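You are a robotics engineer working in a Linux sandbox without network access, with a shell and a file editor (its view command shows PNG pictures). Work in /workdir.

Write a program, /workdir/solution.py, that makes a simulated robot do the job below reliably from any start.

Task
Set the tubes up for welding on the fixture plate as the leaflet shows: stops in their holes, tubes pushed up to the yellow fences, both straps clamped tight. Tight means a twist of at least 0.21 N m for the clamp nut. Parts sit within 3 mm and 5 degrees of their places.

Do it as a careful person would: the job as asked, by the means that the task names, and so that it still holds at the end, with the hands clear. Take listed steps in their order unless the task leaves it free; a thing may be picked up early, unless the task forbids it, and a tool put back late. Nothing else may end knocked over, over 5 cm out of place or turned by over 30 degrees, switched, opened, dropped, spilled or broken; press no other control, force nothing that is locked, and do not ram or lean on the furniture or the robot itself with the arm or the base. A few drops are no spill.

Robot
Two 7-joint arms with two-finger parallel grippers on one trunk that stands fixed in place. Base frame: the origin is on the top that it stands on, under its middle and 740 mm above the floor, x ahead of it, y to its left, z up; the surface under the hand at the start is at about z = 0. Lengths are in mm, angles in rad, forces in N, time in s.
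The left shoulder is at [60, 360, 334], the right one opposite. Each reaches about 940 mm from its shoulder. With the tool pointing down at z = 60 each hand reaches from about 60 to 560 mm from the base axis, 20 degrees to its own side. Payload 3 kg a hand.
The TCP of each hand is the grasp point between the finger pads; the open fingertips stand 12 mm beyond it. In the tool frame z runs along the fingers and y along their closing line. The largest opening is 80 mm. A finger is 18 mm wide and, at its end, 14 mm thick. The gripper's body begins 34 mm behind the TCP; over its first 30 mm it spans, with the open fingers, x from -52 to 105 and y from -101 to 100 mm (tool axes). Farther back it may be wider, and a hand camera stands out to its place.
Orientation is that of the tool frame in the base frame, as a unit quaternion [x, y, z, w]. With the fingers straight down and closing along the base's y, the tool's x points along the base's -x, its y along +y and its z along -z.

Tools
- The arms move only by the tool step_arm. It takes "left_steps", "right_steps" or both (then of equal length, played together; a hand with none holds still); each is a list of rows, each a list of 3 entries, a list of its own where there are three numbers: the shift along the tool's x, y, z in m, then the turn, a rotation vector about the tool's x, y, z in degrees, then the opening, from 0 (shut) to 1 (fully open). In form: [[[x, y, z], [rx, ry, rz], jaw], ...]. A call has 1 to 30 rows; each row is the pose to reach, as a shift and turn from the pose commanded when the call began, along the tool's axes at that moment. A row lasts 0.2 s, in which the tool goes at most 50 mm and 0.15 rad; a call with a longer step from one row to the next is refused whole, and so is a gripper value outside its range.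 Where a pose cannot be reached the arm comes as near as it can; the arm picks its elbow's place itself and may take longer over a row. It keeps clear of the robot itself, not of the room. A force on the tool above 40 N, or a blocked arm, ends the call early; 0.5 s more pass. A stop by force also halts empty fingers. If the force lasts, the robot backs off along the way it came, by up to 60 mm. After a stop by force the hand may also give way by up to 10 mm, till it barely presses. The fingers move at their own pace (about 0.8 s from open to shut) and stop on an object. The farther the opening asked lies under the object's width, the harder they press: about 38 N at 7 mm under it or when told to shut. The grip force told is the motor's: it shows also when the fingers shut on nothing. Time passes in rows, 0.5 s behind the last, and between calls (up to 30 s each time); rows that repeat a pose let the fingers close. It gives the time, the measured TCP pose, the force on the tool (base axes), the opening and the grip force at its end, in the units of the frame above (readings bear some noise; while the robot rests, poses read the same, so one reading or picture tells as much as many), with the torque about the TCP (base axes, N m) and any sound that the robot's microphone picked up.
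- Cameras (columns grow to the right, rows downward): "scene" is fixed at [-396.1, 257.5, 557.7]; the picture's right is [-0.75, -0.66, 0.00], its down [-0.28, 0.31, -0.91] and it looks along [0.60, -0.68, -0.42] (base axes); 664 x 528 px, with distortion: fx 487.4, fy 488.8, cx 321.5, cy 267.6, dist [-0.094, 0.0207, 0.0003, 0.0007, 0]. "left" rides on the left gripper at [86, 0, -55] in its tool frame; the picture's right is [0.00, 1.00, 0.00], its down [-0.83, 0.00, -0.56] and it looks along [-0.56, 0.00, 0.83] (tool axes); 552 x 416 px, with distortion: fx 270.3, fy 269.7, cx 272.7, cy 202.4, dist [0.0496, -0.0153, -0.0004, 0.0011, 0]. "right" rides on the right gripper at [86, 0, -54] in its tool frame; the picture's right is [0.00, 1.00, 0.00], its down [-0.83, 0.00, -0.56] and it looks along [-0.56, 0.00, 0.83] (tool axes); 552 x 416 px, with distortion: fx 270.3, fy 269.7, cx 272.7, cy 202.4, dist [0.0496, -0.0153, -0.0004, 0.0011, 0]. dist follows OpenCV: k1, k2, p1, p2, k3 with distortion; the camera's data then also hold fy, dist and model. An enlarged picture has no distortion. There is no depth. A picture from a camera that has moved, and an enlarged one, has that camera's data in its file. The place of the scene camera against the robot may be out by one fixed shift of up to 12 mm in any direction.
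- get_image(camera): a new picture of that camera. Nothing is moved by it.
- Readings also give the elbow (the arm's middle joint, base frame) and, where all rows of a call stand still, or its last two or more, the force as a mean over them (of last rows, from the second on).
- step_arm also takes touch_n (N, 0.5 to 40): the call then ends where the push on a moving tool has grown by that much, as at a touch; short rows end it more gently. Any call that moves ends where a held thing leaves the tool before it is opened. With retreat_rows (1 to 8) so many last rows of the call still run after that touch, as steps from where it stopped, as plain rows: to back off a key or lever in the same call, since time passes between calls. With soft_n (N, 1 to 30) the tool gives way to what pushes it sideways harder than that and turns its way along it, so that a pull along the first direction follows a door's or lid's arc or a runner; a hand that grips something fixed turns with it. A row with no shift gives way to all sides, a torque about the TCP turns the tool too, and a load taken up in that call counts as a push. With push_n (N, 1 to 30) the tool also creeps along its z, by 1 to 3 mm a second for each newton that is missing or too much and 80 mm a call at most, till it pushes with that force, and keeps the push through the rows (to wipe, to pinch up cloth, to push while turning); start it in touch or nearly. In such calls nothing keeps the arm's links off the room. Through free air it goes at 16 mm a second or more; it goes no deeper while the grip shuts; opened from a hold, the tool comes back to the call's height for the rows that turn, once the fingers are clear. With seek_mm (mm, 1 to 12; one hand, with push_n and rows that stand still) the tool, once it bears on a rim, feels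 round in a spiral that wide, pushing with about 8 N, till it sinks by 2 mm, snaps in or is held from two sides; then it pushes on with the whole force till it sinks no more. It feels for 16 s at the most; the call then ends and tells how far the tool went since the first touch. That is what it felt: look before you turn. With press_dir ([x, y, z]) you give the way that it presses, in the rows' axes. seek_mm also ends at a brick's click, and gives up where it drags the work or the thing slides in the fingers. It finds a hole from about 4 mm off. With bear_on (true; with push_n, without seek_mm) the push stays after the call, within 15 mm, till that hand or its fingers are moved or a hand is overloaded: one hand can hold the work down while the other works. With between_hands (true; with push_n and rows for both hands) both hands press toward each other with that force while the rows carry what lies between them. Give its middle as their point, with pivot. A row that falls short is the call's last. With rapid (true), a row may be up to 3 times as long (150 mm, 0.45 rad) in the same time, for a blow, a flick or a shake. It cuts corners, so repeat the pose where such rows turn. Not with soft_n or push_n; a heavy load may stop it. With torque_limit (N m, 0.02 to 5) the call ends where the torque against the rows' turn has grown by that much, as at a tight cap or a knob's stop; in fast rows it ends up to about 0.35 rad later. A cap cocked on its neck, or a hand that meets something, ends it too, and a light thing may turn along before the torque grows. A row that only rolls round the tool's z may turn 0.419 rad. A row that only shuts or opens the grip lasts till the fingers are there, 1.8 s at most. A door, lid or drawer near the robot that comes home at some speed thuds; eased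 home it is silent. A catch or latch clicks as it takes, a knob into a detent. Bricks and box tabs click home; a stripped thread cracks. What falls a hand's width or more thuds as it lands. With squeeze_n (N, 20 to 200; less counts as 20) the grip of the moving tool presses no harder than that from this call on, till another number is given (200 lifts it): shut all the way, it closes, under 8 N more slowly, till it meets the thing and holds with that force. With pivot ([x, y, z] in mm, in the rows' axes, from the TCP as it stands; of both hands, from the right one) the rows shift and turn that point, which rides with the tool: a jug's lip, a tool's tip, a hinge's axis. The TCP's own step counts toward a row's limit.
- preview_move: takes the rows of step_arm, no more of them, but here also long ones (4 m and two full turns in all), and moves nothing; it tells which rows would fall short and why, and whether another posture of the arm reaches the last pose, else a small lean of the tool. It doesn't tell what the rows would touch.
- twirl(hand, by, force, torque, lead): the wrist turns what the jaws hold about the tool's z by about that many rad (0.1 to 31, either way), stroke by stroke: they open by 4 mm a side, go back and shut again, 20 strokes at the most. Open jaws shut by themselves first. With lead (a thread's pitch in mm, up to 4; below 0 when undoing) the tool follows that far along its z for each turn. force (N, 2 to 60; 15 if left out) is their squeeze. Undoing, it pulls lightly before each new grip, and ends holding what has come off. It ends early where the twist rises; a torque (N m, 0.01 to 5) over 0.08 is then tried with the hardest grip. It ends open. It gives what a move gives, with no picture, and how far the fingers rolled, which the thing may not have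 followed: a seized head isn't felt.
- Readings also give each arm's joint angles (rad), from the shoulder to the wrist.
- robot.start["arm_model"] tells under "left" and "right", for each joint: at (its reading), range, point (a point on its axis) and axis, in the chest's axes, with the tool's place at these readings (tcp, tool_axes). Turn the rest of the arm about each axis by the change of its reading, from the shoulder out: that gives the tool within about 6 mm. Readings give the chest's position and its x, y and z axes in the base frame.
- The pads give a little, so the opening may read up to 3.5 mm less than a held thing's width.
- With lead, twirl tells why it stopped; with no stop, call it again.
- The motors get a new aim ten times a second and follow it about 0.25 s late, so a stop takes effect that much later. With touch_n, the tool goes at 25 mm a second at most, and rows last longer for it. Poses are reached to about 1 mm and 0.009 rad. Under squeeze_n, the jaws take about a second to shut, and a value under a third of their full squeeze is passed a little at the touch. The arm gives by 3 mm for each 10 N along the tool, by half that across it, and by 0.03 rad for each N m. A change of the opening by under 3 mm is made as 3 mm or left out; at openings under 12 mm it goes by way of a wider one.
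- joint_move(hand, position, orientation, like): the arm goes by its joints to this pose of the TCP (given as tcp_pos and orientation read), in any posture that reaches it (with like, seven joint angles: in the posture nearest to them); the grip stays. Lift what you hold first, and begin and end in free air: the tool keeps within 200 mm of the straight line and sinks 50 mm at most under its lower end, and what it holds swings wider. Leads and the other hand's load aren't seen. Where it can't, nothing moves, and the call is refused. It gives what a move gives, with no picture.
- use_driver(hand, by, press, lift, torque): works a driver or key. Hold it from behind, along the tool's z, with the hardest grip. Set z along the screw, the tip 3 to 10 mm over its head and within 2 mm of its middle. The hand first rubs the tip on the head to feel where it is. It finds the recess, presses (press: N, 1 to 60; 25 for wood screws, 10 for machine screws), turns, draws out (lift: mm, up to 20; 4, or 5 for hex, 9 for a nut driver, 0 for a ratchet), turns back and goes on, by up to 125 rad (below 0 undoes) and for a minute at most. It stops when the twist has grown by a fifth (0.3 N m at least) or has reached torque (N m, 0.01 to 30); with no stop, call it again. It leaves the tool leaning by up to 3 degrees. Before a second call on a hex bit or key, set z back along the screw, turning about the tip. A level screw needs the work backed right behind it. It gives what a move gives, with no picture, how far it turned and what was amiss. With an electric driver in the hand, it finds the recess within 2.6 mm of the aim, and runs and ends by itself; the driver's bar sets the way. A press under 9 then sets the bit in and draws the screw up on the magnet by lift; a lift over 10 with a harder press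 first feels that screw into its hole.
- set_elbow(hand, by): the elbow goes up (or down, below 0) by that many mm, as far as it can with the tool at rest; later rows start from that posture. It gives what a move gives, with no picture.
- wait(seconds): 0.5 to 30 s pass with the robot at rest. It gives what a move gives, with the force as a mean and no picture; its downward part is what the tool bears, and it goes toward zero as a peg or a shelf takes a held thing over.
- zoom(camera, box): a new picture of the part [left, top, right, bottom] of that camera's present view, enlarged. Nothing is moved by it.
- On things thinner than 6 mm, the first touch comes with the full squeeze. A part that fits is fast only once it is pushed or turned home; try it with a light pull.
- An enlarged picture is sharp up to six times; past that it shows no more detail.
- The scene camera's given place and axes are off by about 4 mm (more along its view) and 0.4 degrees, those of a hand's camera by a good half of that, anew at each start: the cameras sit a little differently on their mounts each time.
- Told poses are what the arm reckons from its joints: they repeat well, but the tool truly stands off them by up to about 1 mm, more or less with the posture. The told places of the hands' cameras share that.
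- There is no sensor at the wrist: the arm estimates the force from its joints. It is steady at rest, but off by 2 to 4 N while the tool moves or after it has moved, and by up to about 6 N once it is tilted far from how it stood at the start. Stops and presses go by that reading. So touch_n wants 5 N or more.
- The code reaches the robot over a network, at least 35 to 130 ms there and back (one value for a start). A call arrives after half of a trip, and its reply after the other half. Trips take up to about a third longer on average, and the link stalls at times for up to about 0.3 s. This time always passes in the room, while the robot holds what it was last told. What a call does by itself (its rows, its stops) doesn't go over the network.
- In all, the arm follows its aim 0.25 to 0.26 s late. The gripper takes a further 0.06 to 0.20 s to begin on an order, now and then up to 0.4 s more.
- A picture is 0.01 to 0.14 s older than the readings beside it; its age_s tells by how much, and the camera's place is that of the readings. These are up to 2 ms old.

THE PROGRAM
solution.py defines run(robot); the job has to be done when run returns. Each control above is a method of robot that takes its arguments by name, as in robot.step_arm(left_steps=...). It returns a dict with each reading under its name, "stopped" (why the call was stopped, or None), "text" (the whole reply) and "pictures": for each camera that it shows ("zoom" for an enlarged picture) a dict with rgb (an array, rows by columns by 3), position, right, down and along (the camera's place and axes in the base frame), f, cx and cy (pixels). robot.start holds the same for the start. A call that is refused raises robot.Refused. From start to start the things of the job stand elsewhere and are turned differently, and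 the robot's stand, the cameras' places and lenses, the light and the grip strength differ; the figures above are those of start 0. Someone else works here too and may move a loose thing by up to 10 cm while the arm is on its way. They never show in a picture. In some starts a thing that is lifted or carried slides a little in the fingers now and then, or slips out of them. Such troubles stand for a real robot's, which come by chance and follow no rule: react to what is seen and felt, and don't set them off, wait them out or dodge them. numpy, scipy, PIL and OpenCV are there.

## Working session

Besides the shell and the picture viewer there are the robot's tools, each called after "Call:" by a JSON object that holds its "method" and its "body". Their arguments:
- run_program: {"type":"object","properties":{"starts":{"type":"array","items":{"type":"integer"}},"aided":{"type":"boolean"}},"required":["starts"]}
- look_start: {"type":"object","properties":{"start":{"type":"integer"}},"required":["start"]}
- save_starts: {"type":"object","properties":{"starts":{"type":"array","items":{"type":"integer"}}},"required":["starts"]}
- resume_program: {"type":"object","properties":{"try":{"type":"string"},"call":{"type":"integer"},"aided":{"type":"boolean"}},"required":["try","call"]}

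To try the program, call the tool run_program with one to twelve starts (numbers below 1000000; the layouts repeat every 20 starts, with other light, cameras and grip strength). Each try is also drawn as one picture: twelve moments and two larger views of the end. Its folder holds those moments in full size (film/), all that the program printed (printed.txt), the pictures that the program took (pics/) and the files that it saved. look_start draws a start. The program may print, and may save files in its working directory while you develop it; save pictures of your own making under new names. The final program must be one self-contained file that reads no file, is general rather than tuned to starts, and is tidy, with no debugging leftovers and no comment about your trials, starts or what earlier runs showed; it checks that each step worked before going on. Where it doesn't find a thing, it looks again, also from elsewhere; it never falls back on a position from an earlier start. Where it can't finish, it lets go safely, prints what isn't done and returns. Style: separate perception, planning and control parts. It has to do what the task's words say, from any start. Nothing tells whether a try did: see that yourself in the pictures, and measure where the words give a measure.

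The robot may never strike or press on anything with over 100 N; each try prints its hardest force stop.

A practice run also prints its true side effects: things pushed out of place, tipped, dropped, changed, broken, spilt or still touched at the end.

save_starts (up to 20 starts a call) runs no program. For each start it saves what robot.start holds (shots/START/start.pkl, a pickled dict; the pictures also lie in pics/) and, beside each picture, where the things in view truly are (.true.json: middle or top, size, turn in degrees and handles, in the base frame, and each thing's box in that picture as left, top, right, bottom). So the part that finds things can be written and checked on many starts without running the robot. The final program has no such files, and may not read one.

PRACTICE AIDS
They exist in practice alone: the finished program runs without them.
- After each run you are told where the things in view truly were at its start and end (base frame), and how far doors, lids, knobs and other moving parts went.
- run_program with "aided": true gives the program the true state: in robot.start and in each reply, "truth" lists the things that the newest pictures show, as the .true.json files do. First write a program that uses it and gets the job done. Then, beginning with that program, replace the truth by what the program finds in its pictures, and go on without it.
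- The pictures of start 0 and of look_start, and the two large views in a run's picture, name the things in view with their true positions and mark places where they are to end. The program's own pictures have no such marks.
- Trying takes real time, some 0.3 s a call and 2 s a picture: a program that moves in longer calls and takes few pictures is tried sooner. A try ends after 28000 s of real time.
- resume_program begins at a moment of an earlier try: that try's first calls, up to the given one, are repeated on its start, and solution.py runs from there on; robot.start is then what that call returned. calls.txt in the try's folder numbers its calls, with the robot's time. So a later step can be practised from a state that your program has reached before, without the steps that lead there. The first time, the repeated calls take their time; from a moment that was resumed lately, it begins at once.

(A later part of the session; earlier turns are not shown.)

View /workdir/v/sheet_scene0.jpg

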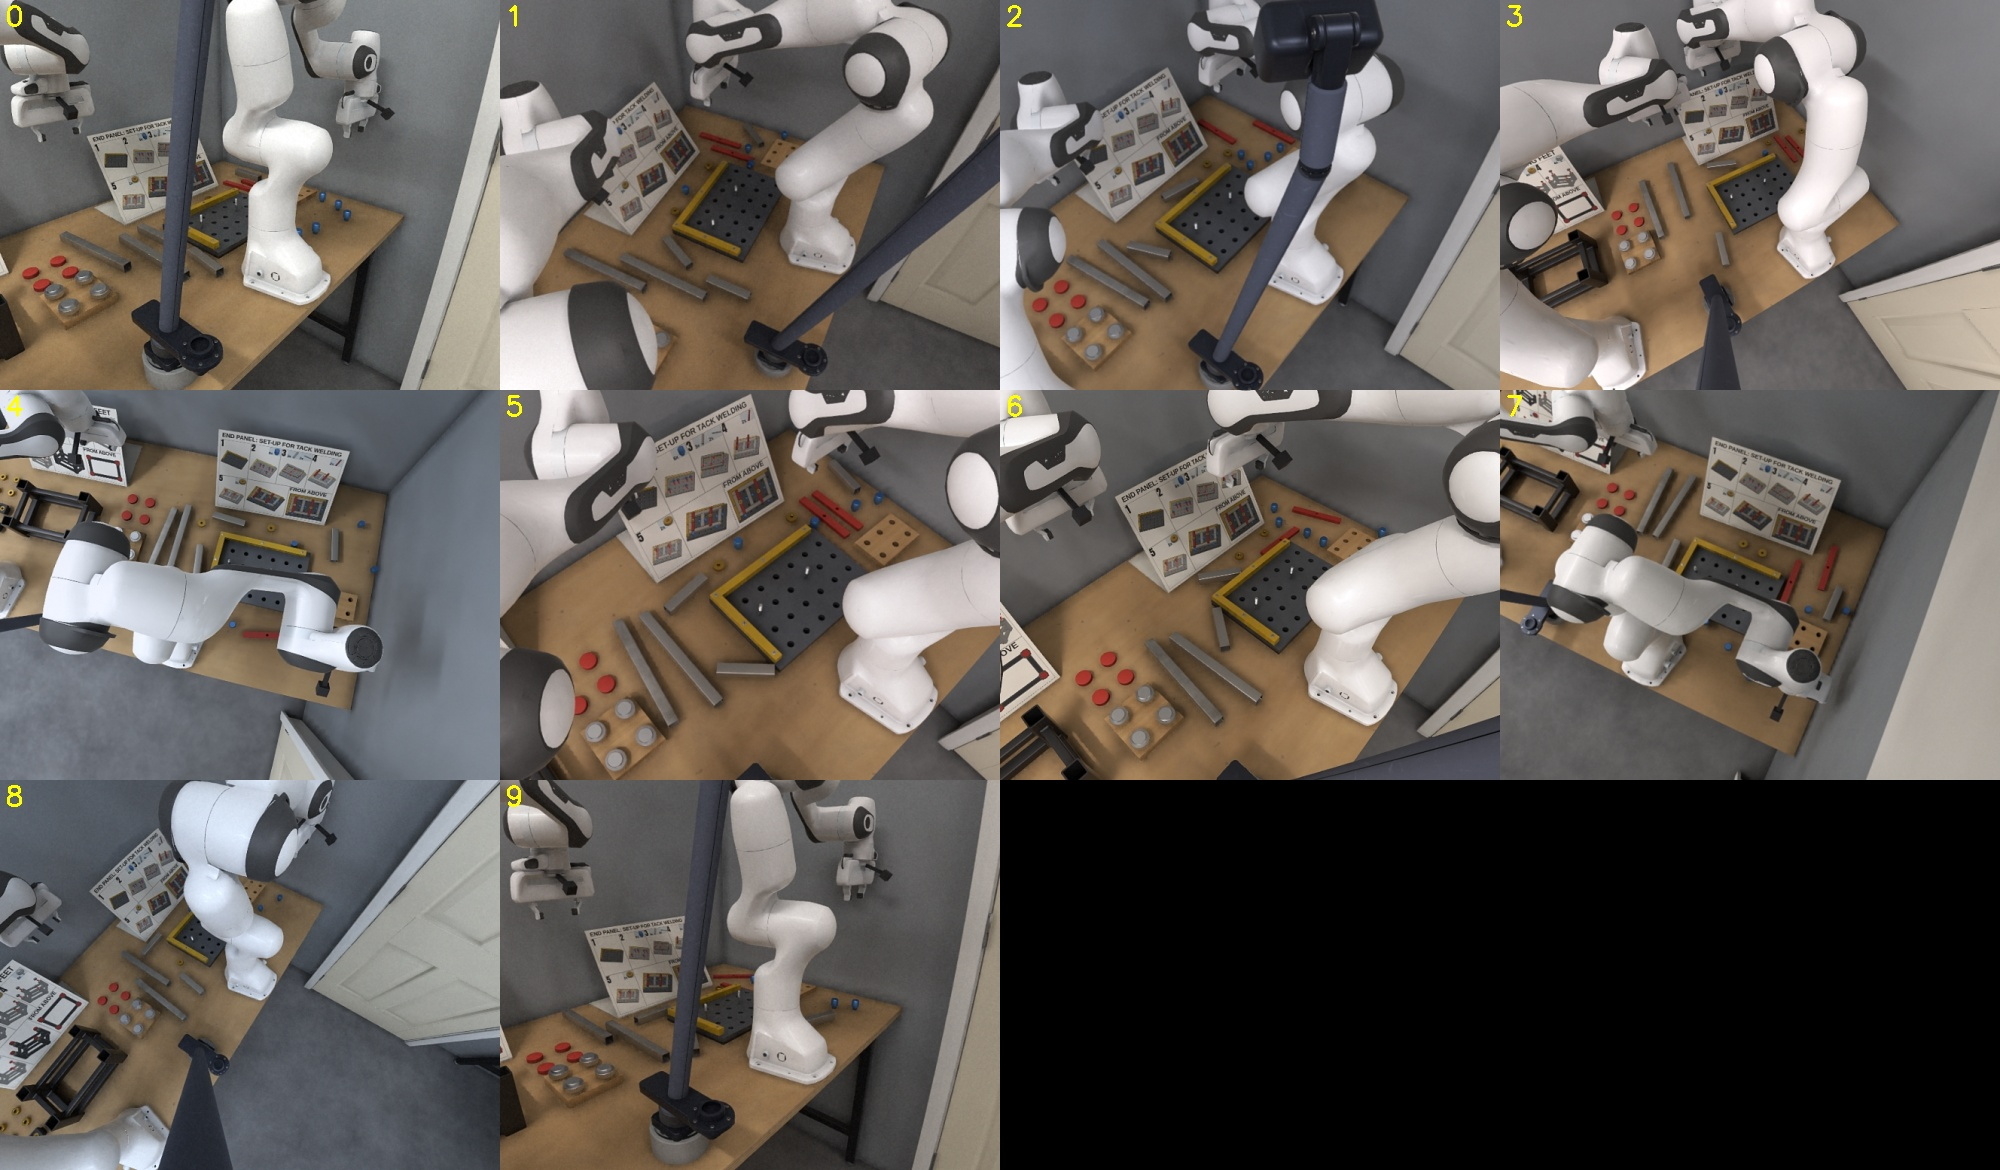

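View /workdir/v/sheet_right0.jpg

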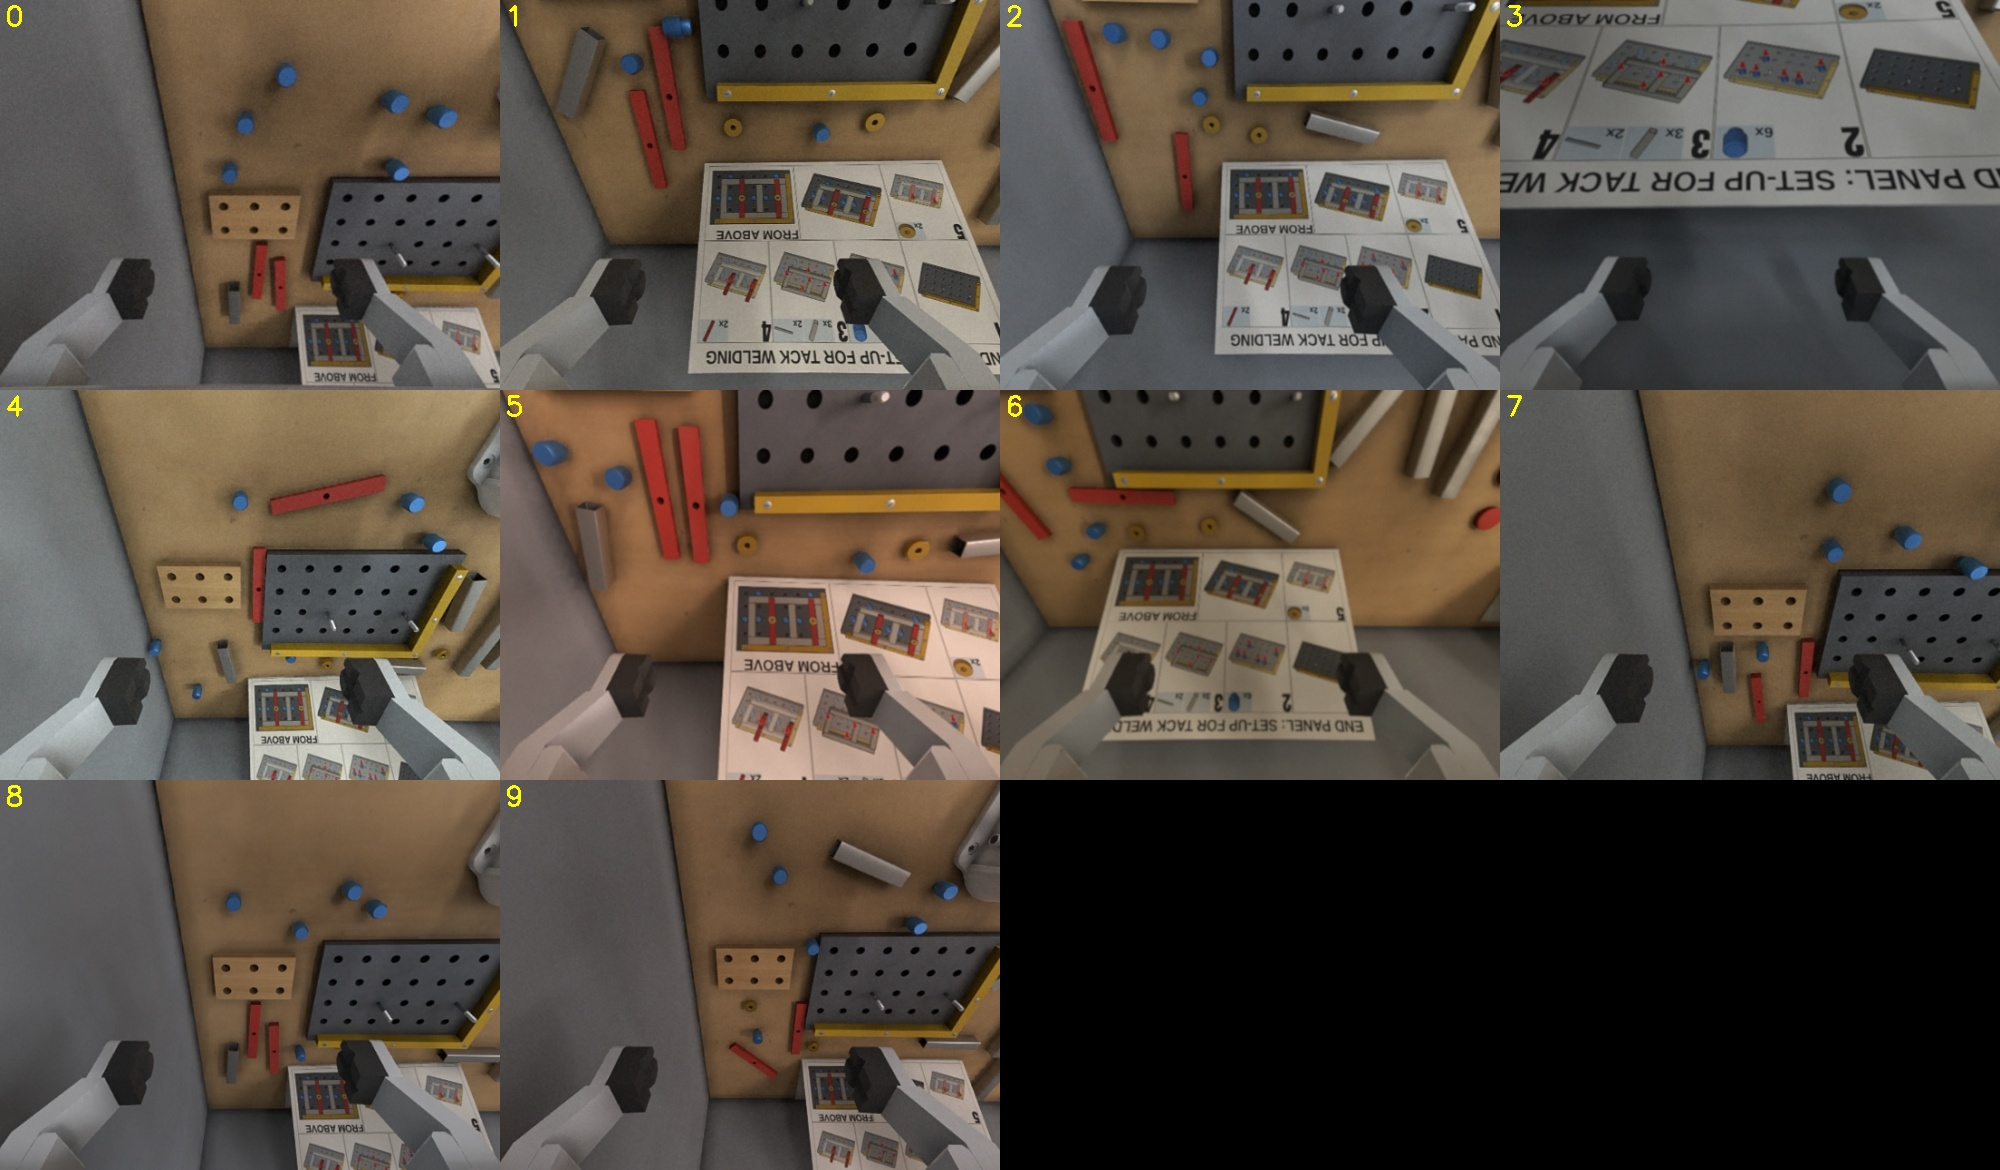

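View /workdir/v/sheet_scene1.jpg

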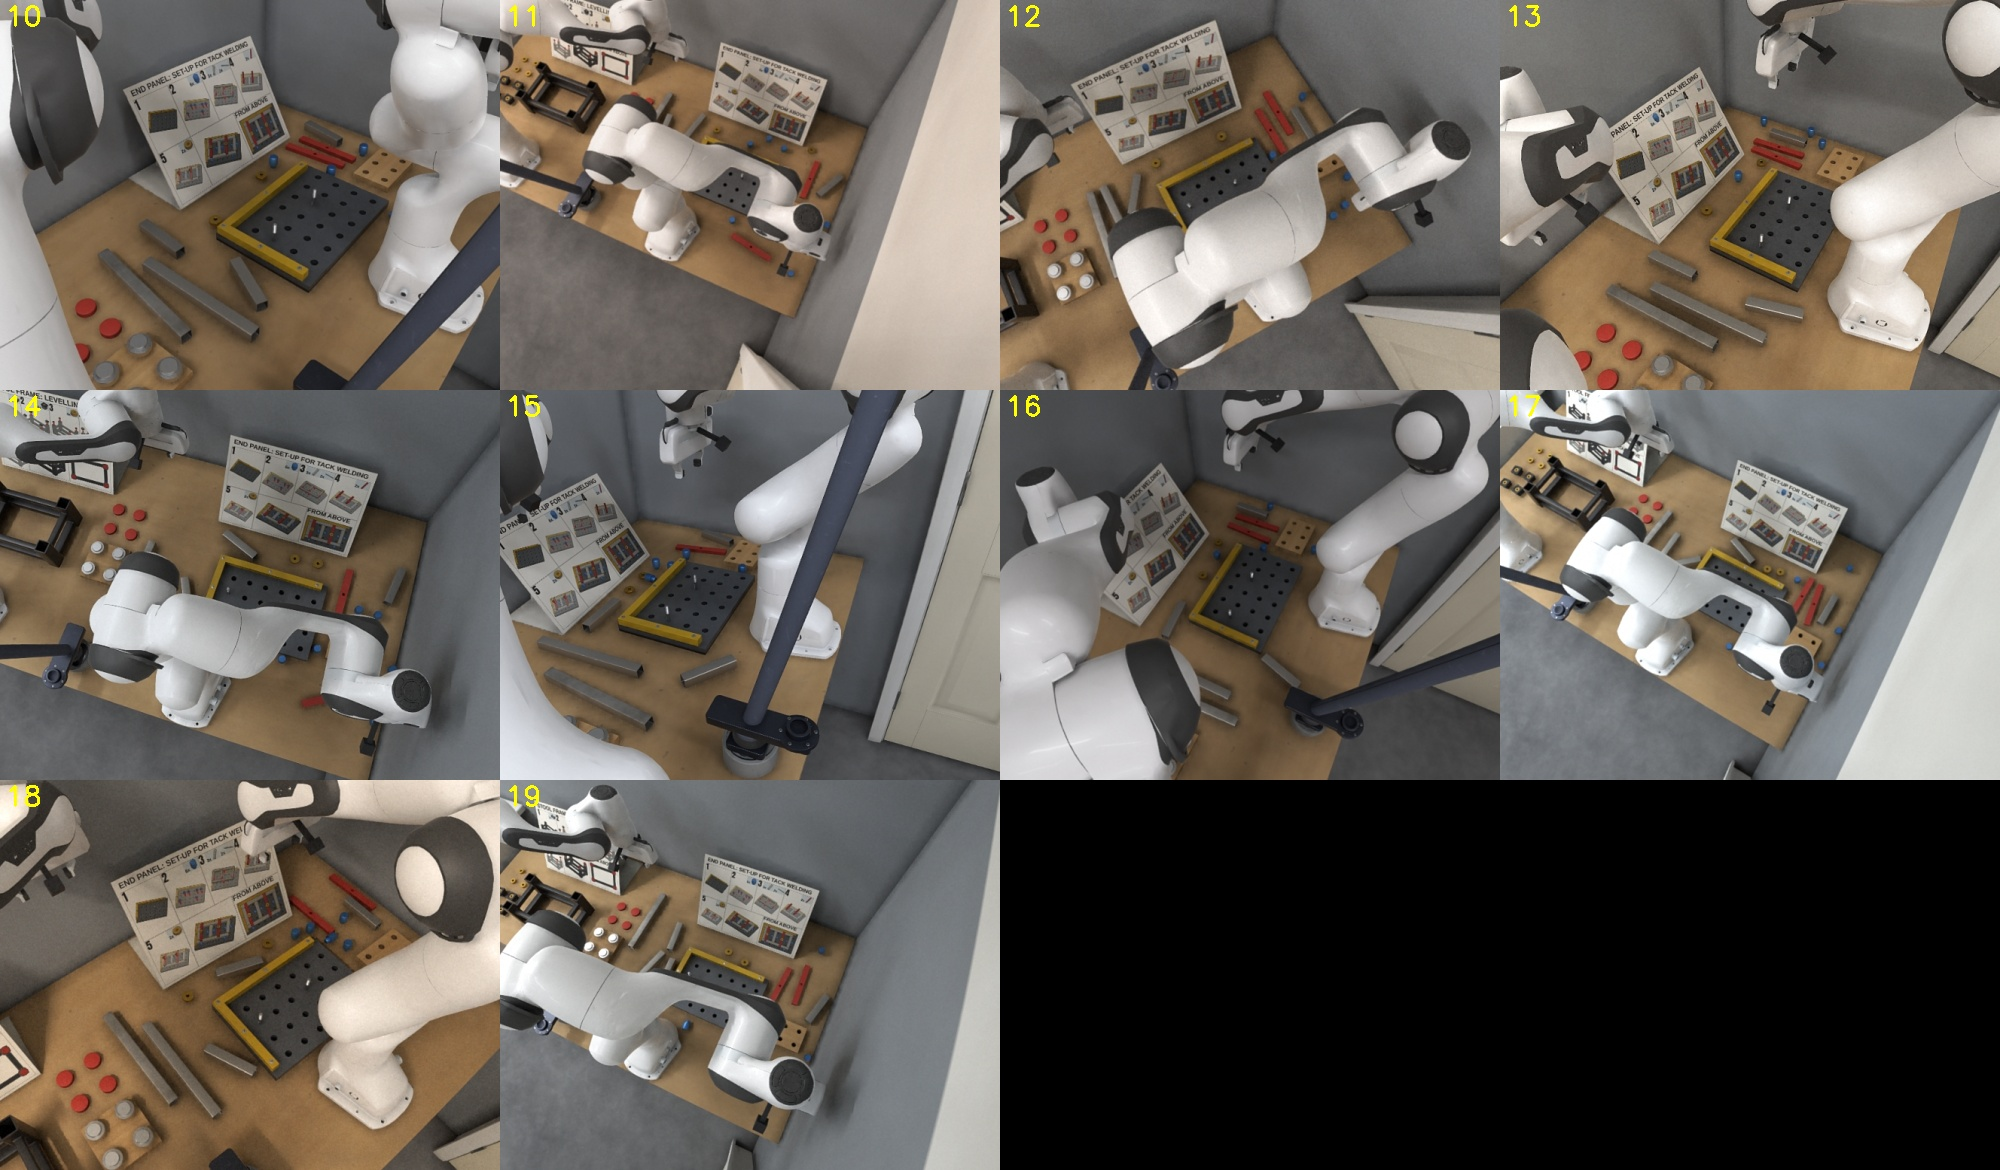

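```bash
cd /workdir; tail -n +151 /tmp/lst.txt | grep -v -e glide -e knurled | awk '{$1=$1};1' | sed -e 's/\[24, 24, 34\]//; s/\[30, 30, 12\]//; s/\[22, 170, 12\]//; s/\[275, 25, 25\]//; s/\[124, 25, 25\]//' | tr '\n' ';' | sed 's/==/\n==/g'
```

```text
== 9 L [554.5, -76.3, 350.6] R [68.5, -779.8, 373.6] [0.0, 1.0, 0.0, 0.0] cam [-391.1 288.4 462.2];clamp nut [363, -771, 6]  -110.0 0;clamp nut [497, -608, 6]  85.0 0;clamp strap [439, -654, 6]  -88.0 0;clamp strap [558, -759, 6]  -46.0 0;long tube [370, -154, 13]  -1.0 0;long tube [557, -107, 13]  180.0 0;round stop [23, -763, 17]  -98.0 0;round stop [81, -729, 17]  127.0 0;round stop [106, -461, 17]  -175.0 0;round stop [165, -483, 17]  49.0 0;round stop [206, -658, 17]  21.0 0;round stop [448, -754, 17]  -128.0 0;short tube [68, -589, 13]  -111.0 0;short tube [247, -250, 13]  -36.0 0;short tube [468, -286, 13]  89.0 0;
== 10 L [638.6, 0.3, 305.7] R [66.3, -667.7, 332.2] [0.0, 1.0, 0.0, 0.0] cam [-92.1 348.3 741.6];clamp nut [462, -245, 6]  -161.0 0;clamp nut [486, -444, 6]  96.0 0;clamp strap [425, -656, 6]  -90.0 0;clamp strap [433, -609, 6]  -85.0 0;long tube [340, -56, 13]  1.0 0;long tube [429, 5, 13]  -7.0 0;round stop [88, -591, 17]  11.0 0;round stop [150, -626, 17]  -139.0 0;round stop [150, -511, 12]  90.0 90;round stop [340, -699, 17]  93.0 0;round stop [354, -557, 17]  23.0 0;round stop [492, -502, 17]  -165.0 0;short tube [287, -143, 13]  154.0 0;short tube [472, -710, 13]  -11.0 0;short tube [508, -124, 13]  -4.0 0;
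== 11 L [551.6, -98.9, 292.7] R [69.0, -779.7, 317.3] [0.0, 1.0, 0.0, 0.0] cam [-233. -747.8 1475.4];clamp nut [478, -329, 6]  -18.0 0;clamp nut [548, -716, 6]  30.0 0;clamp strap [81, -654, 6]  -10.0 0;clamp strap [425, -756, 6]  -90.0 0;long tube [323, -143, 13]  7.0 0;long tube [419, -76, 13]  -1.0 0;round stop [44, -823, 17]  82.0 0;round stop [144, -550, 17]  4.0 0;round stop [270, -878, 17]  127.0 0;round stop [465, -484, 17]  -138.0 0;round stop [502, -615, 17]  -118.0 0;round stop [518, -543, 17]  116.0 0;short tube [428, -836, 13]  155.0 0;short tube [455, -244, 13]  -10.0 0;
== 12 L [557.9, -50.0, 298.2] R [66.5, -667.8, 321.8] [0.0, 1.0, 0.0, 0.0] cam [ 18.9 -282.7 1131.7];clamp nut [480, -454, 6]  -165.0 0;clamp nut [498, -234, 6]  76.0 0;clamp strap [425, -600, 6]  -90.0 0;clamp strap [469, -653, 6]  -91.0 0;long tube [365, -60, 13]  0.0 0;long tube [368, -2, 13]  -5.0 0;round stop [92, -621, 17]  -36.0 0;round stop [96, -526, 17]  118.0 0;round stop [103, -669, 17]  175.0 0;round stop [175, -724, 17]  102.0 0;round stop [343, -560, 17]  -141.0 0;round stop [476, -747, 17]  -174.0 0;short tube [392, -700, 13]  -1.0 0;short tube [435, -135, 13]  147.0 0;
== 13 L [557.3, -57.8, 275.9] R [385.5, -573.0, 371.2] [0.001, 1.0, 0.0, 0.001] cam [ 46. 185.8 787.4];clamp nut [476, -662, 6]  80.0 0;clamp nut [503, -409, 6]  9.0 0;clamp strap [450, -710, 6]  -92.0 0;clamp strap [464, -756, 6]  -88.0 0;long tube [331, -152, 13]  3.0 0;long tube [410, -93, 13]  -177.0 0;round stop [349, -833, 17]  28.0 0;round stop [407, -875, 17]  -52.0 0;round stop [497, -561, 17]  -9.0 0;round stop [569, -852, 17]  -17.0 0;short tube [210, -234, 13]  -165.0 0;short tube [459, -813, 13]  1.0 0;short tube [468, -215, 13]  -178.0 0;
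== 14 L [552.3, -89.6, 323.3] R [68.9, -779.8, 337.8] [0.0, 1.0, 0.0, 0.0] cam [-100.7 -541.5 1429.4];clamp nut [487, -523, 6]  -20.0 0;clamp nut [493, -595, 6]  -95.0 0;clamp strap [107, -738, 6]  30.0 0;clamp strap [418, -695, 6]  -90.0 0;long tube [268, -80, 13]  -2.0 0;round stop [73, -869, 17]  178.0 0;round stop [169, -573, 17]  -132.0 0;round stop [228, -661, 17]  -55.0 0;round stop [233, -883, 17]  -66.0 0;round stop [380, -749, 17]  33.0 0;round stop [381, -807, 17]  148.0 0;short tube [267, -249, 13]  -154.0 0;short tube [479, -347, 13]  66.0 0;short tube [490, -837, 13]  -10.0 0;
== 15 L [565.2, -100.3, 318.4] R [337.9, -468.4, 349.5] [0.0, 1.0, 0.0, 0.0] cam [-146.9 409.5 670.2];clamp nut [497, -360, 6]  -158.0 0;clamp nut [501, -438, 6]  -108.0 0;clamp strap [413, -647, 6]  -82.0 0;long tube [336, 3, 13]  -6.0 0;long tube [428, -91, 13]  1.0 0;round stop [234, -559, 17]  -23.0 0;round stop [433, -583, 17]  92.0 0;round stop [438, -497, 17]  86.0 0;round stop [469, -430, 12]  -98.0 90;round stop [492, -499, 17]  -7.0 0;short tube [153, -152, 13]  51.0 0;short tube [392, -731, 13]  164.0 0;short tube [494, -232, 13]  -93.0 0;stop block [260, -665, 9] [150, 96, 18] -90.0 0;welding leaflet [644, -345, 133] [420, 193, 265] -89.0 0;
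== 16 L [607.6, -28.2, 269.8] R [434.0, -512.9, 324.9] [0.0, 1.0, 0.0, 0.0] cam [ 85.2 231.5 913.1];clamp nut [473, -272, 6]  -20.0 0;clamp nut [496, -422, 6]  -22.0 0;clamp strap [414, -569, 6]  -89.0 0;clamp strap [419, -511, 6]  -93.0 0;long tube [300, 104, 13]  3.0 0;long tube [347, 46, 13]  1.0 0;round stop [179, -527, 17]  76.0 0;round stop [338, -457, 17]  -57.0 0;round stop [399, -658, 17]  -145.0 0;round stop [466, -360, 17]  -94.0 0;short tube [115, -78, 13]  -17.0 0;short tube [453, -613, 13]  180.0 0;short tube [466, -88, 13]  97.0 0;stop block [260, -565, 9] [150, 96, 18] -90.0 0;welding leaflet [644, -237, 133] [420, 193, 265] -91.0 0;
== 17 L [527.4, -23.8, 340.7] R [68.9, -779.6, 322.4] [0.0, 1.0, 0.0, 0.0] cam [ -97.9 -749.5 1424.2];clamp nut [458, -534, 6]  93.0 0;clamp nut [473, -583, 6]  -98.0 0;clamp strap [420, -752, 6]  -81.0 0;clamp strap [425, -700, 6]  -90.0 0;long tube [275, -159, 13]  0.0 0;long tube [347, -69, 13]  -2.0 0;round stop [122, -566, 17]  19.0 0;round stop [177, -678, 17]  -34.0 0;round stop [225, -876, 17]  139.0 0;round stop [368, -875, 17]  176.0 0;round stop [471, -656, 17]  -114.0 0;round stop [613, -806, 17]  143.0 0;short tube [323, -248, 13]  -47.0 0;short tube [424, -806, 13]  -2.0 0;short tube [476, -416, 13]  -112.0 0;
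== 18 L [620.8, -24.0, 366.3] R [468.2, -482.0, 302.8] [-0.001, 1.0, -0.001, 0.001] cam [-55.4 45.3 943.2];clamp nut [438, -438, 6]  -103.0 0;clamp nut [438, -177, 6]  94.0 0;clamp strap [430, -761, 6]  -89.0 0;clamp strap [443, -603, 6]  91.0 0;long tube [294, -54, 13]  0.0 0;long tube [374, 4, 13]  1.0 0;round stop [296, -595, 17]  -54.0 0;round stop [345, -581, 12]  -1.0 90;round stop [369, -656, 17]  -157.0 0;round stop [400, -557, 17]  22.0 0;round stop [411, -512, 17]  -92.0 0;short tube [237, -153, 13]  -157.0 0;short tube [352, -716, 13]  -1.0 0;short tube [423, -328, 13]  -109.0 0;welding leaflet [580, -356, 133] [420, 193, 265] -93.0 0;
== 19 L [566.6, -53.7, 268.6] R [68.9, -779.7, 360.5] [0.0, 1.0, 0.0, 0.0] cam [ 40.9 -718.3 1131.2];clamp nut [458, -526, 6]  73.0 0;clamp nut [475, -449, 6]  -176.0 0;clamp strap [423, -688, 6]  -95.0 0;clamp strap [462, -760, 6]  -87.0 0;long tube [231, -180, 13]  -15.0 0;long tube [469, -81, 13]  0.0 0;round stop [137, -794, 17]  -163.0 0;round stop [137, -619, 17]  -23.0 0;round stop [143, -435, 12]  93.0 90;round stop [210, -877, 17]  -74.0 0;round stop [270, -661, 17]  -70.0 0;round stop [623, -782, 17]  -128.0 0;short tube [293, -270, 13]  5.0 0;short tube [394, -848, 13]  165.0 0;short tube [446, -225, 13]  8.0 0;
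```

```bash
cd /workdir; cat > lib0.py <<'E'
import numpy as np, cv2, pickle, time
from scipy.spatial.transform import Rotation as Rot
def Rdown(yaw_deg=0.0, pitch=0.0):
    # yaw 0: tool x along -x base
    R0=np.diag([-1.,1.,-1.])
    return Rot.from_euler('z',yaw_deg,degrees=True).as_matrix()@R0@Rot.from_euler('y',pitch,degrees=True).as_matrix()
class Arm:
    def __init__(s,robot,hand):
        s.r=robot; s.h=hand; s.upd(robot.start); s.jaw=s.w/80
    def upd(s,d):
        s.d=d; s.p=np.array(d[s.h+'_tcp_pos'],float); s.R=Rot.from_quat(d[s.h+'_orientation']).as_matrix(); s.w=d[s.h+'_gripper_width']
        s.q=np.array(d[s.h+'_joint angles']); s.f=np.array(d[s.h+'_contact_force'])
    def go(s,p=None,R=None,jaw=None,step=45,hold=0,**kw):
        p=s.p if p is None else np.array(p,float); R=s.R if R is None else R
        if jaw is not None: s.jaw=jaw
        while True:
            dp=s.R.T@(p-s.p); rv=Rot.from_matrix(s.R.T@R).as_rotvec()
            n=int(max(1,np.ceil(np.linalg.norm(dp)/step),np.ceil(np.linalg.norm(rv)/0.14)))
            m=min(n,30-hold)
            rows=[[list(dp*(i+1)/n/1000),list(np.degrees(rv)*(i+1)/n),s.jaw] for i in range(m)]
            rows+=[rows[-1]]*hold
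            d=s.r.step_arm(**{s.h+'_steps':rows},**kw); s.upd(d)
            if m==n or d['stopped']: return d
def save(name,pic):
    cv2.imwrite(name+'.png',pic['rgb'][:,:,::-1])
    pickle.dump(pic,open(name+'.pkl','wb'))
E
cat lib0.py > solution.py; cat >> solution.py <<'E'
def run(robot):
    A=Arm(robot,'right')
    d=A.go([409,-380,345]); print(d['text']); print(d.keys()); print(d['pictures'].keys())
    d=robot.get_image(camera='right'); print(d['text']); save('a0',d['pictures']['right'])
    A.go(jaw=0.0,hold=4)
    A.go([330,-350,300],Rdown(0,-10))
    d=robot.get_image(camera='right'); save('a1',d['pictures']['right'])
    A.go([430,-350,300],Rdown(0,0),jaw=1.0)
    d=robot.get_image(camera='right'); save('a2',d['pictures']['right'])
    for i,b in enumerate([[120,130,276,246],[200,130,356,246],[290,130,446,246],[130,220,286,336],[200,220,356,336],[290,220,446,336]]):
        d=robot.zoom(camera='right',box=b); save('z%d'%i,d['pictures']['zoom'])
        if i==0: print(d['text']); print({k:v for k,v in d['pictures']['zoom'].items() if k!='rgb'},d['pictures']['zoom']['rgb'].shape)
E
```

```text
(no output)
```

Call:
{"method": "run_program", "body": {"starts": [1], "aided": true}}

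```text
start 1: the program ran to its end; ended at 7 s after 13 calls; force stops 0; side effects: none; picture: runs/003_start1/film.png
truly, at the start (base frame, mm): long tube middle [525.0, -3.0, 13.0], turned -178.0 degrees; long tube middle [365.0, -60.0, 13.0], turned 0.0 degrees; short tube middle [184.0, -111.0, 13.0], turned -179.0 degrees; short tube middle [371.0, -148.0, 13.0], turned -24.0 degrees; short tube middle [398.0, -722.0, 13.0], turned -36.0 degrees; round stop middle [381.0, -640.0, 17.0], turned 90.0 degrees; round stop middle [291.0, -769.0, 17.0], turned 176.0 degrees; round stop middle [475.0, -364.0, 17.0], turned 6.0 degrees; round stop middle [340.0, -574.0, 12.0], turned 2.0 degrees; clamp strap middle [425.0, -601.0, 6.0], turned -89.0 degrees; clamp strap middle [502.0, -648.0, 6.0], turned -89.0 degrees; clamp nut middle [464.0, -277.0, 6.0], turned -140.0 degrees; clamp nut middle [471.0, -506.0, 6.0], turned 43.0 degrees; rubber glide middle [486.0, 94.0, 6.0], turned -90.0 degrees; rubber glide middle [414.0, 94.0, 6.0], turned -90.0 degrees; welding leaflet middle [632.0, -348.0, 133.0], turned -89.0 degrees
truly, at the end (base frame, mm): long tube middle [525.0, -3.0, 13.0], turned -178.0 degrees; long tube middle [365.0, -60.0, 13.0], turned 0.0 degrees; short tube middle [184.0, -111.0, 13.0], turned -179.0 degrees; short tube middle [371.0, -148.0, 13.0], turned -24.0 degrees; short tube middle [398.0, -722.0, 13.0], turned -36.0 degrees; round stop middle [381.0, -640.0, 17.0], turned 90.0 degrees; round stop middle [291.0, -769.0, 17.0], turned 176.0 degrees; round stop middle [475.0, -364.0, 17.0], turned 6.0 degrees; round stop middle [340.0, -574.0, 12.0], turned 2.0 degrees; clamp strap middle [425.0, -601.0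, 6.0], turned -89.0 degrees; clamp strap middle [502.0, -648.0, 6.0], turned -89.0 degrees; clamp nut middle [464.0, -277.0, 6.0], turned -140.0 degrees; clamp nut middle [471.0, -506.0, 6.0], turned 43.0 degrees; welding leaflet middle [632.0, -348.0, 133.0], turned -89.0 degrees; rubber glide middle [486.0, 94.0, 6.0], turned -90.0 degrees; rubber glide middle [414.0, 94.0, 6.0], turned -90.0 degrees
clock: 1.2
left_tcp_pos: [485.2, -4.8, 339.0]
left_orientation: [-0.001, 1.0, 0.0, 0.0]
left_contact_force: [-0.1, -0.4, -0.3]
left_torque: [0.06, -0.01, -0.01]
left_gripper_width: 80.0
left_finger_force: 0.1
left_joint angles: [0.611, 0.033, 0.099, 2.009, -0.003, 1.1, 0.714]
left_elbow: [131.0, 300.1, 647.1]
right_tcp_pos: [408.1, -379.5, 344.9]
right_orientation: [0.0, 1.0, -0.002, 0.0]
right_contact_force: [0.6, -1.6, 0.1]
right_torque: [0.26, -0.03, 0.1]
right_gripper_width: 80.0
right_finger_force: 0.0
right_joint angles: [-0.23, -0.648, 0.159, 2.639, 0.101, 1.147, -0.145]
right_elbow: [-60.0, -318.8, 635.0]
right joints allow a turn about the tool's z of: [3.142, -4.538]
chest position: [0.2, -0.1, 334.0]
chest axes: [[1.0, 0.0, 0.0], [0.0, 1.0, 0.0], [0.0, 0.0, 1.0]]
dict_keys(['stopped', 'text', 'clock', 'left_tcp_pos', 'left_orientation', 'left_contact_force', 'left_torque', 'left_gripper_width', 'left_finger_force', 'left_joint angles', 'left_elbow', 'right_tcp_pos', 'right_orientation', 'right_contact_force', 'right_torque', 'right_gripper_width', 'right_finger_force', 'right_joint angles', 'right_elbow', "right joints allow a turn about the tool's z of", 'chest position', 'chest axes', 'truth', 'pictures'])
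dict_keys([])
taken
3.58 times; it has an f, cx and cy of its own
{'position': array([ 344.4, -349.1,  356.7]), 'right': array([0.0024, 1.    , 0.0021]), 'down': array([ 0.8286, -0.0032,  0.5598]), 'along': array([ 5.598e-01,  4.000e-04, -8.286e-01]), 'f': 968.1, 'cx': 539.9, 'cy': 259.8, 'age_s': 0.075} (417, 552, 3)
```

```bash
cd /workdir; ls runs/003_start1 runs/003_start1/pics; cat runs/003_start1/calls.txt | cut -c1-200; cd runs/003_start1; python3 -c "
import cv2,numpy as np,glob
f=lambda n: cv2.imread(glob.glob('**/'+n+'.png',recursive=True)[0])[:416]
ims=[cv2.rotate(f(n),cv2.ROTATE_180) for n in ['z2','z1','z0','z5','z4','z3','a0','a1','a2']]
cv2.imwrite('/workdir/v/t.png',np.vstack([np.hstack(ims[i*3:i*3+3]) for i in range(3)]))
"
```

```text
runs/003_start1:
a0.pkl
a0.png
a1.pkl
a1.png
a2.pkl
a2.png
calls.txt
film
film.png
pics
printed.txt
solution.py
z0.pkl
z0.png
z1.pkl
z1.png
z2.pkl
z2.png
z3.pkl
z3.png
z4.pkl
z4.png
z5.pkl
z5.png

runs/003_start1/pics:
000_left.json
000_left.png
000_right.json
000_right.png
000_scene.json
000_scene.png
002_right.json
002_right.png
005_right.json
005_right.png
008_right.json
008_right.png
009_zoom.json
009_zoom.png
010_zoom.json
010_zoom.png
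011_zoom.json
011_zoom.png
012_zoom.json
012_zoom.png
013_zoom.json
013_zoom.png
014_zoom.json
014_zoom.png
1 1.2 s step_arm
2 1.2 s get_image
3 3.6 s step_arm
4 4.8 s step_arm
5 4.9 s get_image
6 6.9 s step_arm
7 6.9 s get_image
8 7.0 s zoom
9 7.1 s zoom
10 7.2 s zoom
11 7.3 s zoom
12 7.4 s zoom
13 7.4 s zoom
```

View /workdir/v/t.png

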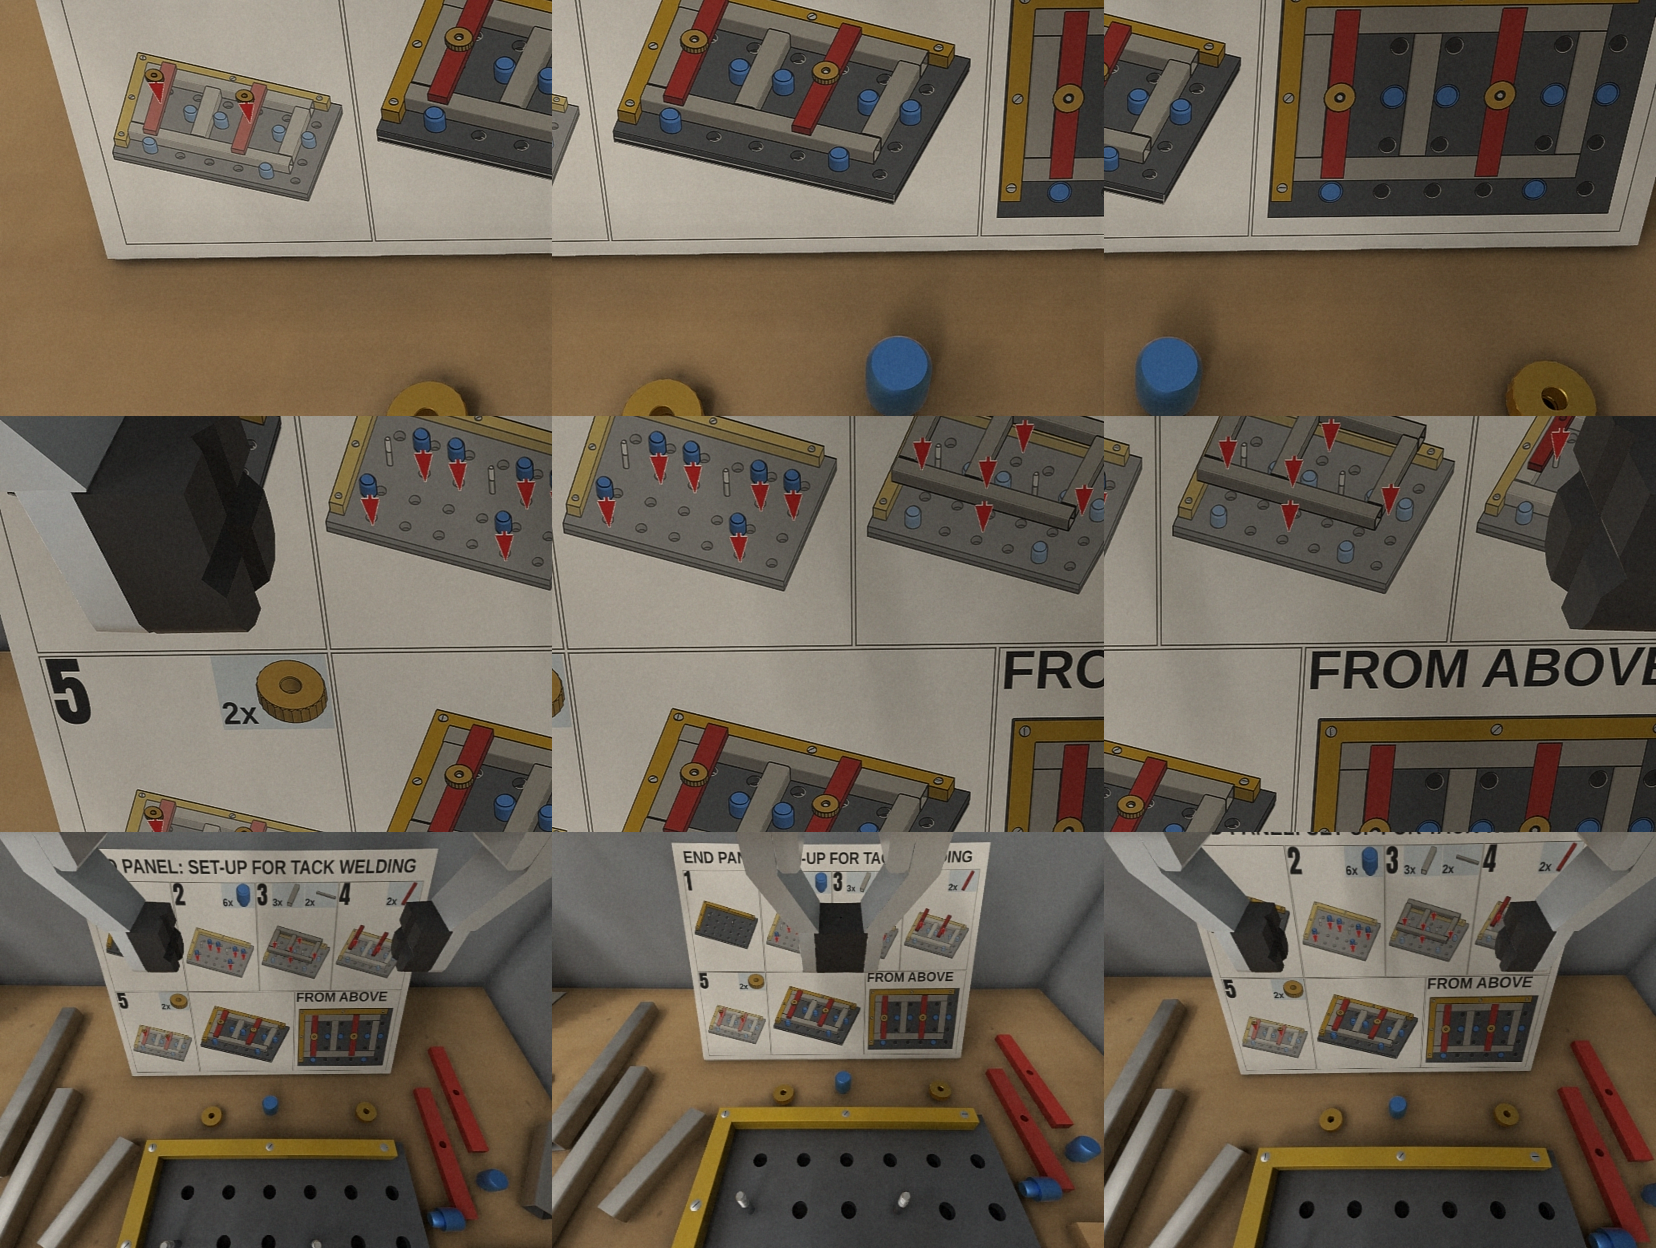

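```bash
cd /workdir; cat >> lib0.py <<'E'
def project(pic,P):
    P=np.atleast_2d(np.array(P,float))-pic['position']
    x=P@pic['right']/(P@pic['along']); y=P@pic['down']/(P@pic['along'])
    if 'dist' in pic:
        k1,k2,p1,p2,k3=pic['dist']; r2=x*x+y*y; g=1+k1*r2+k2*r2*r2+k3*r2**3
        x,y=x*g+2*p1*x*y+p2*(r2+2*x*x), y*g+p1*(r2+2*y*y)+2*p2*x*y
    return np.c_[pic['f']*x+pic['cx'],pic.get('fy',pic['f'])*y+pic['cy']]
def zoomat(robot,cam,pic,P,k,name):
    u,v=project(pic,P)[0]; w=552/k/2; h=416/k/2
    u=np.clip(u,w,552-w); v=np.clip(v,h,416-h)
    d=robot.zoom(camera=cam,box=[float(u-w),float(v-h),float(u+w),float(v+h)]); save(name,d['pictures']['zoom'])
E
cat lib0.py > solution.py; cat >> solution.py <<'E'
def run(robot):
    A=Arm(robot,'right')
    A.go([450,-480,300])
    A.go([490,-480,200],Rdown(0,-10),hold=1)
    pic=robot.get_image(camera='right')['pictures']['right']; save('a0',pic)
    zoomat(robot,'right',pic,[570,-480,60],2.5,'z0')
    A.go([450,-480,300],Rdown())
    A.go([340,-590,150],Rdown(),hold=1)
    pic=robot.get_image(camera='right')['pictures']['right']; save('a1',pic)
    zoomat(robot,'right',pic,[340,-574,12],4,'z1')
    zoomat(robot,'right',pic,[381,-640,17],4,'z2')
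    zoomat(robot,'right',pic,[425,-601,12],4,'z3')
    A.go([340,-590,250],Rdown())
    A.go([330,-390,250],Rdown(0,20),hold=1)
    pic=robot.get_image(camera='right')['pictures']['right']; save('a2',pic)
    A.go([300,-450,150],Rdown(0,0),hold=1)
    pic=robot.get_image(camera='right')['pictures']['right']; save('a3',pic)
    zoomat(robot,'right',pic,[320,-450,30],3,'z4')
    A.go([440,-450,130],Rdown(0,0),hold=1)
    pic=robot.get_image(camera='right')['pictures']['right']; save('a4',pic)
    zoomat(robot,'right',pic,[471,-506,6],5,'z5')
    A.go([400,-400,250],Rdown(0,0),hold=1)
    A.go([340,-200,150],Rdown(0,0),hold=1)
    pic=robot.get_image(camera='right')['pictures']['right']; save('a5',pic)
    zoomat(robot,'right',pic,[315,-123,13],4,'z6')
E
cat > mont.py <<'E'
import sys,cv2,numpy as np
# usage: mont.py out cols [rot] files...
out=sys.argv[1]; cols=int(sys.argv[2]); fs=sys.argv[3:]
rot=False
if fs[0]=='rot': rot=True; fs=fs[1:]
ims=[]
for f in fs:
    im=cv2.imread(f); im=cv2.resize(im,(552,416),interpolation=cv2.INTER_AREA)
    if rot: im=cv2.rotate(im,cv2.ROTATE_180)
    cv2.putText(im,f.split('/')[-1][:-4],(4,16),0,0.55,(0,255,255),1)
    ims.append(im)
while len(ims)%cols: ims.append(np.zeros_like(ims[0]))
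cv2.imwrite(out,np.vstack([np.hstack(ims[i:i+cols]) for i in range(0,len(ims),cols)]))
E
```

```text
(no output)
```

Call:
{"method": "run_program", "body": {"starts": [1], "aided": true}}

```text
start 1: the program ran to its end; ended at 19 s after 23 calls; force stops 0; side effects: none; picture: runs/004_start1/film.png
truly, at the start (base frame, mm): long tube middle [525.0, -3.0, 13.0], turned -178.0 degrees; long tube middle [365.0, -60.0, 13.0], turned 0.0 degrees; short tube middle [184.0, -111.0, 13.0], turned -179.0 degrees; short tube middle [371.0, -148.0, 13.0], turned -24.0 degrees; short tube middle [398.0, -722.0, 13.0], turned -36.0 degrees; round stop middle [381.0, -640.0, 17.0], turned 90.0 degrees; round stop middle [291.0, -769.0, 17.0], turned 176.0 degrees; round stop middle [475.0, -364.0, 17.0], turned 6.0 degrees; round stop middle [340.0, -574.0, 12.0], turned 2.0 degrees; clamp strap middle [425.0, -601.0, 6.0], turned -89.0 degrees; clamp strap middle [502.0, -648.0, 6.0], turned -89.0 degrees; clamp nut middle [464.0, -277.0, 6.0], turned -140.0 degrees; clamp nut middle [471.0, -506.0, 6.0], turned 43.0 degrees; rubber glide middle [486.0, 94.0, 6.0], turned -90.0 degrees; rubber glide middle [414.0, 94.0, 6.0], turned -90.0 degrees; welding leaflet middle [632.0, -348.0, 133.0], turned -89.0 degrees
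truly, at the end (base frame, mm): long tube middle [525.0, -3.0, 13.0], turned -178.0 degrees; long tube middle [365.0, -60.0, 13.0], turned 0.0 degrees; short tube middle [184.0, -111.0, 13.0], turned -179.0 degrees; short tube middle [371.0, -148.0, 13.0], turned -24.0 degrees; short tube middle [398.0, -722.0, 13.0], turned -36.0 degrees; round stop middle [381.0, -640.0, 17.0], turned 90.0 degrees; round stop middle [291.0, -769.0, 17.0], turned 176.0 degrees; round stop middle [475.0, -364.0, 17.0], turned 6.0 degrees; round stop middle [340.0, -574.0, 12.0], turned 2.0 degrees; clamp strap middle [425.0, -601.0, 6.0], turned -89.0 degrees; clamp strap middle [502.0, -648.0, 6.0], turned -89.0 degrees; clamp nut middle [464.0, -277.0, 6.0], turned -140.0 degrees; clamp nut middle [471.0, -506.0, 6.0], turned 43.0 degrees; knurled foot middle [259.0, 94.0, 24.0], turned -90.0 degrees; welding leaflet middle [632.0, -348.0, 133.0], turned -89.0 degrees; rubber glide middle [414.0, 94.0, 6.0], turned -90.0 degrees
```

```bash
cd /workdir; R=$(ls -d runs/* | tail -1); python3 mont.py v/t.png 3 rot $R/z?.png $R/a[1-5].png
```

```text
(no output)
```

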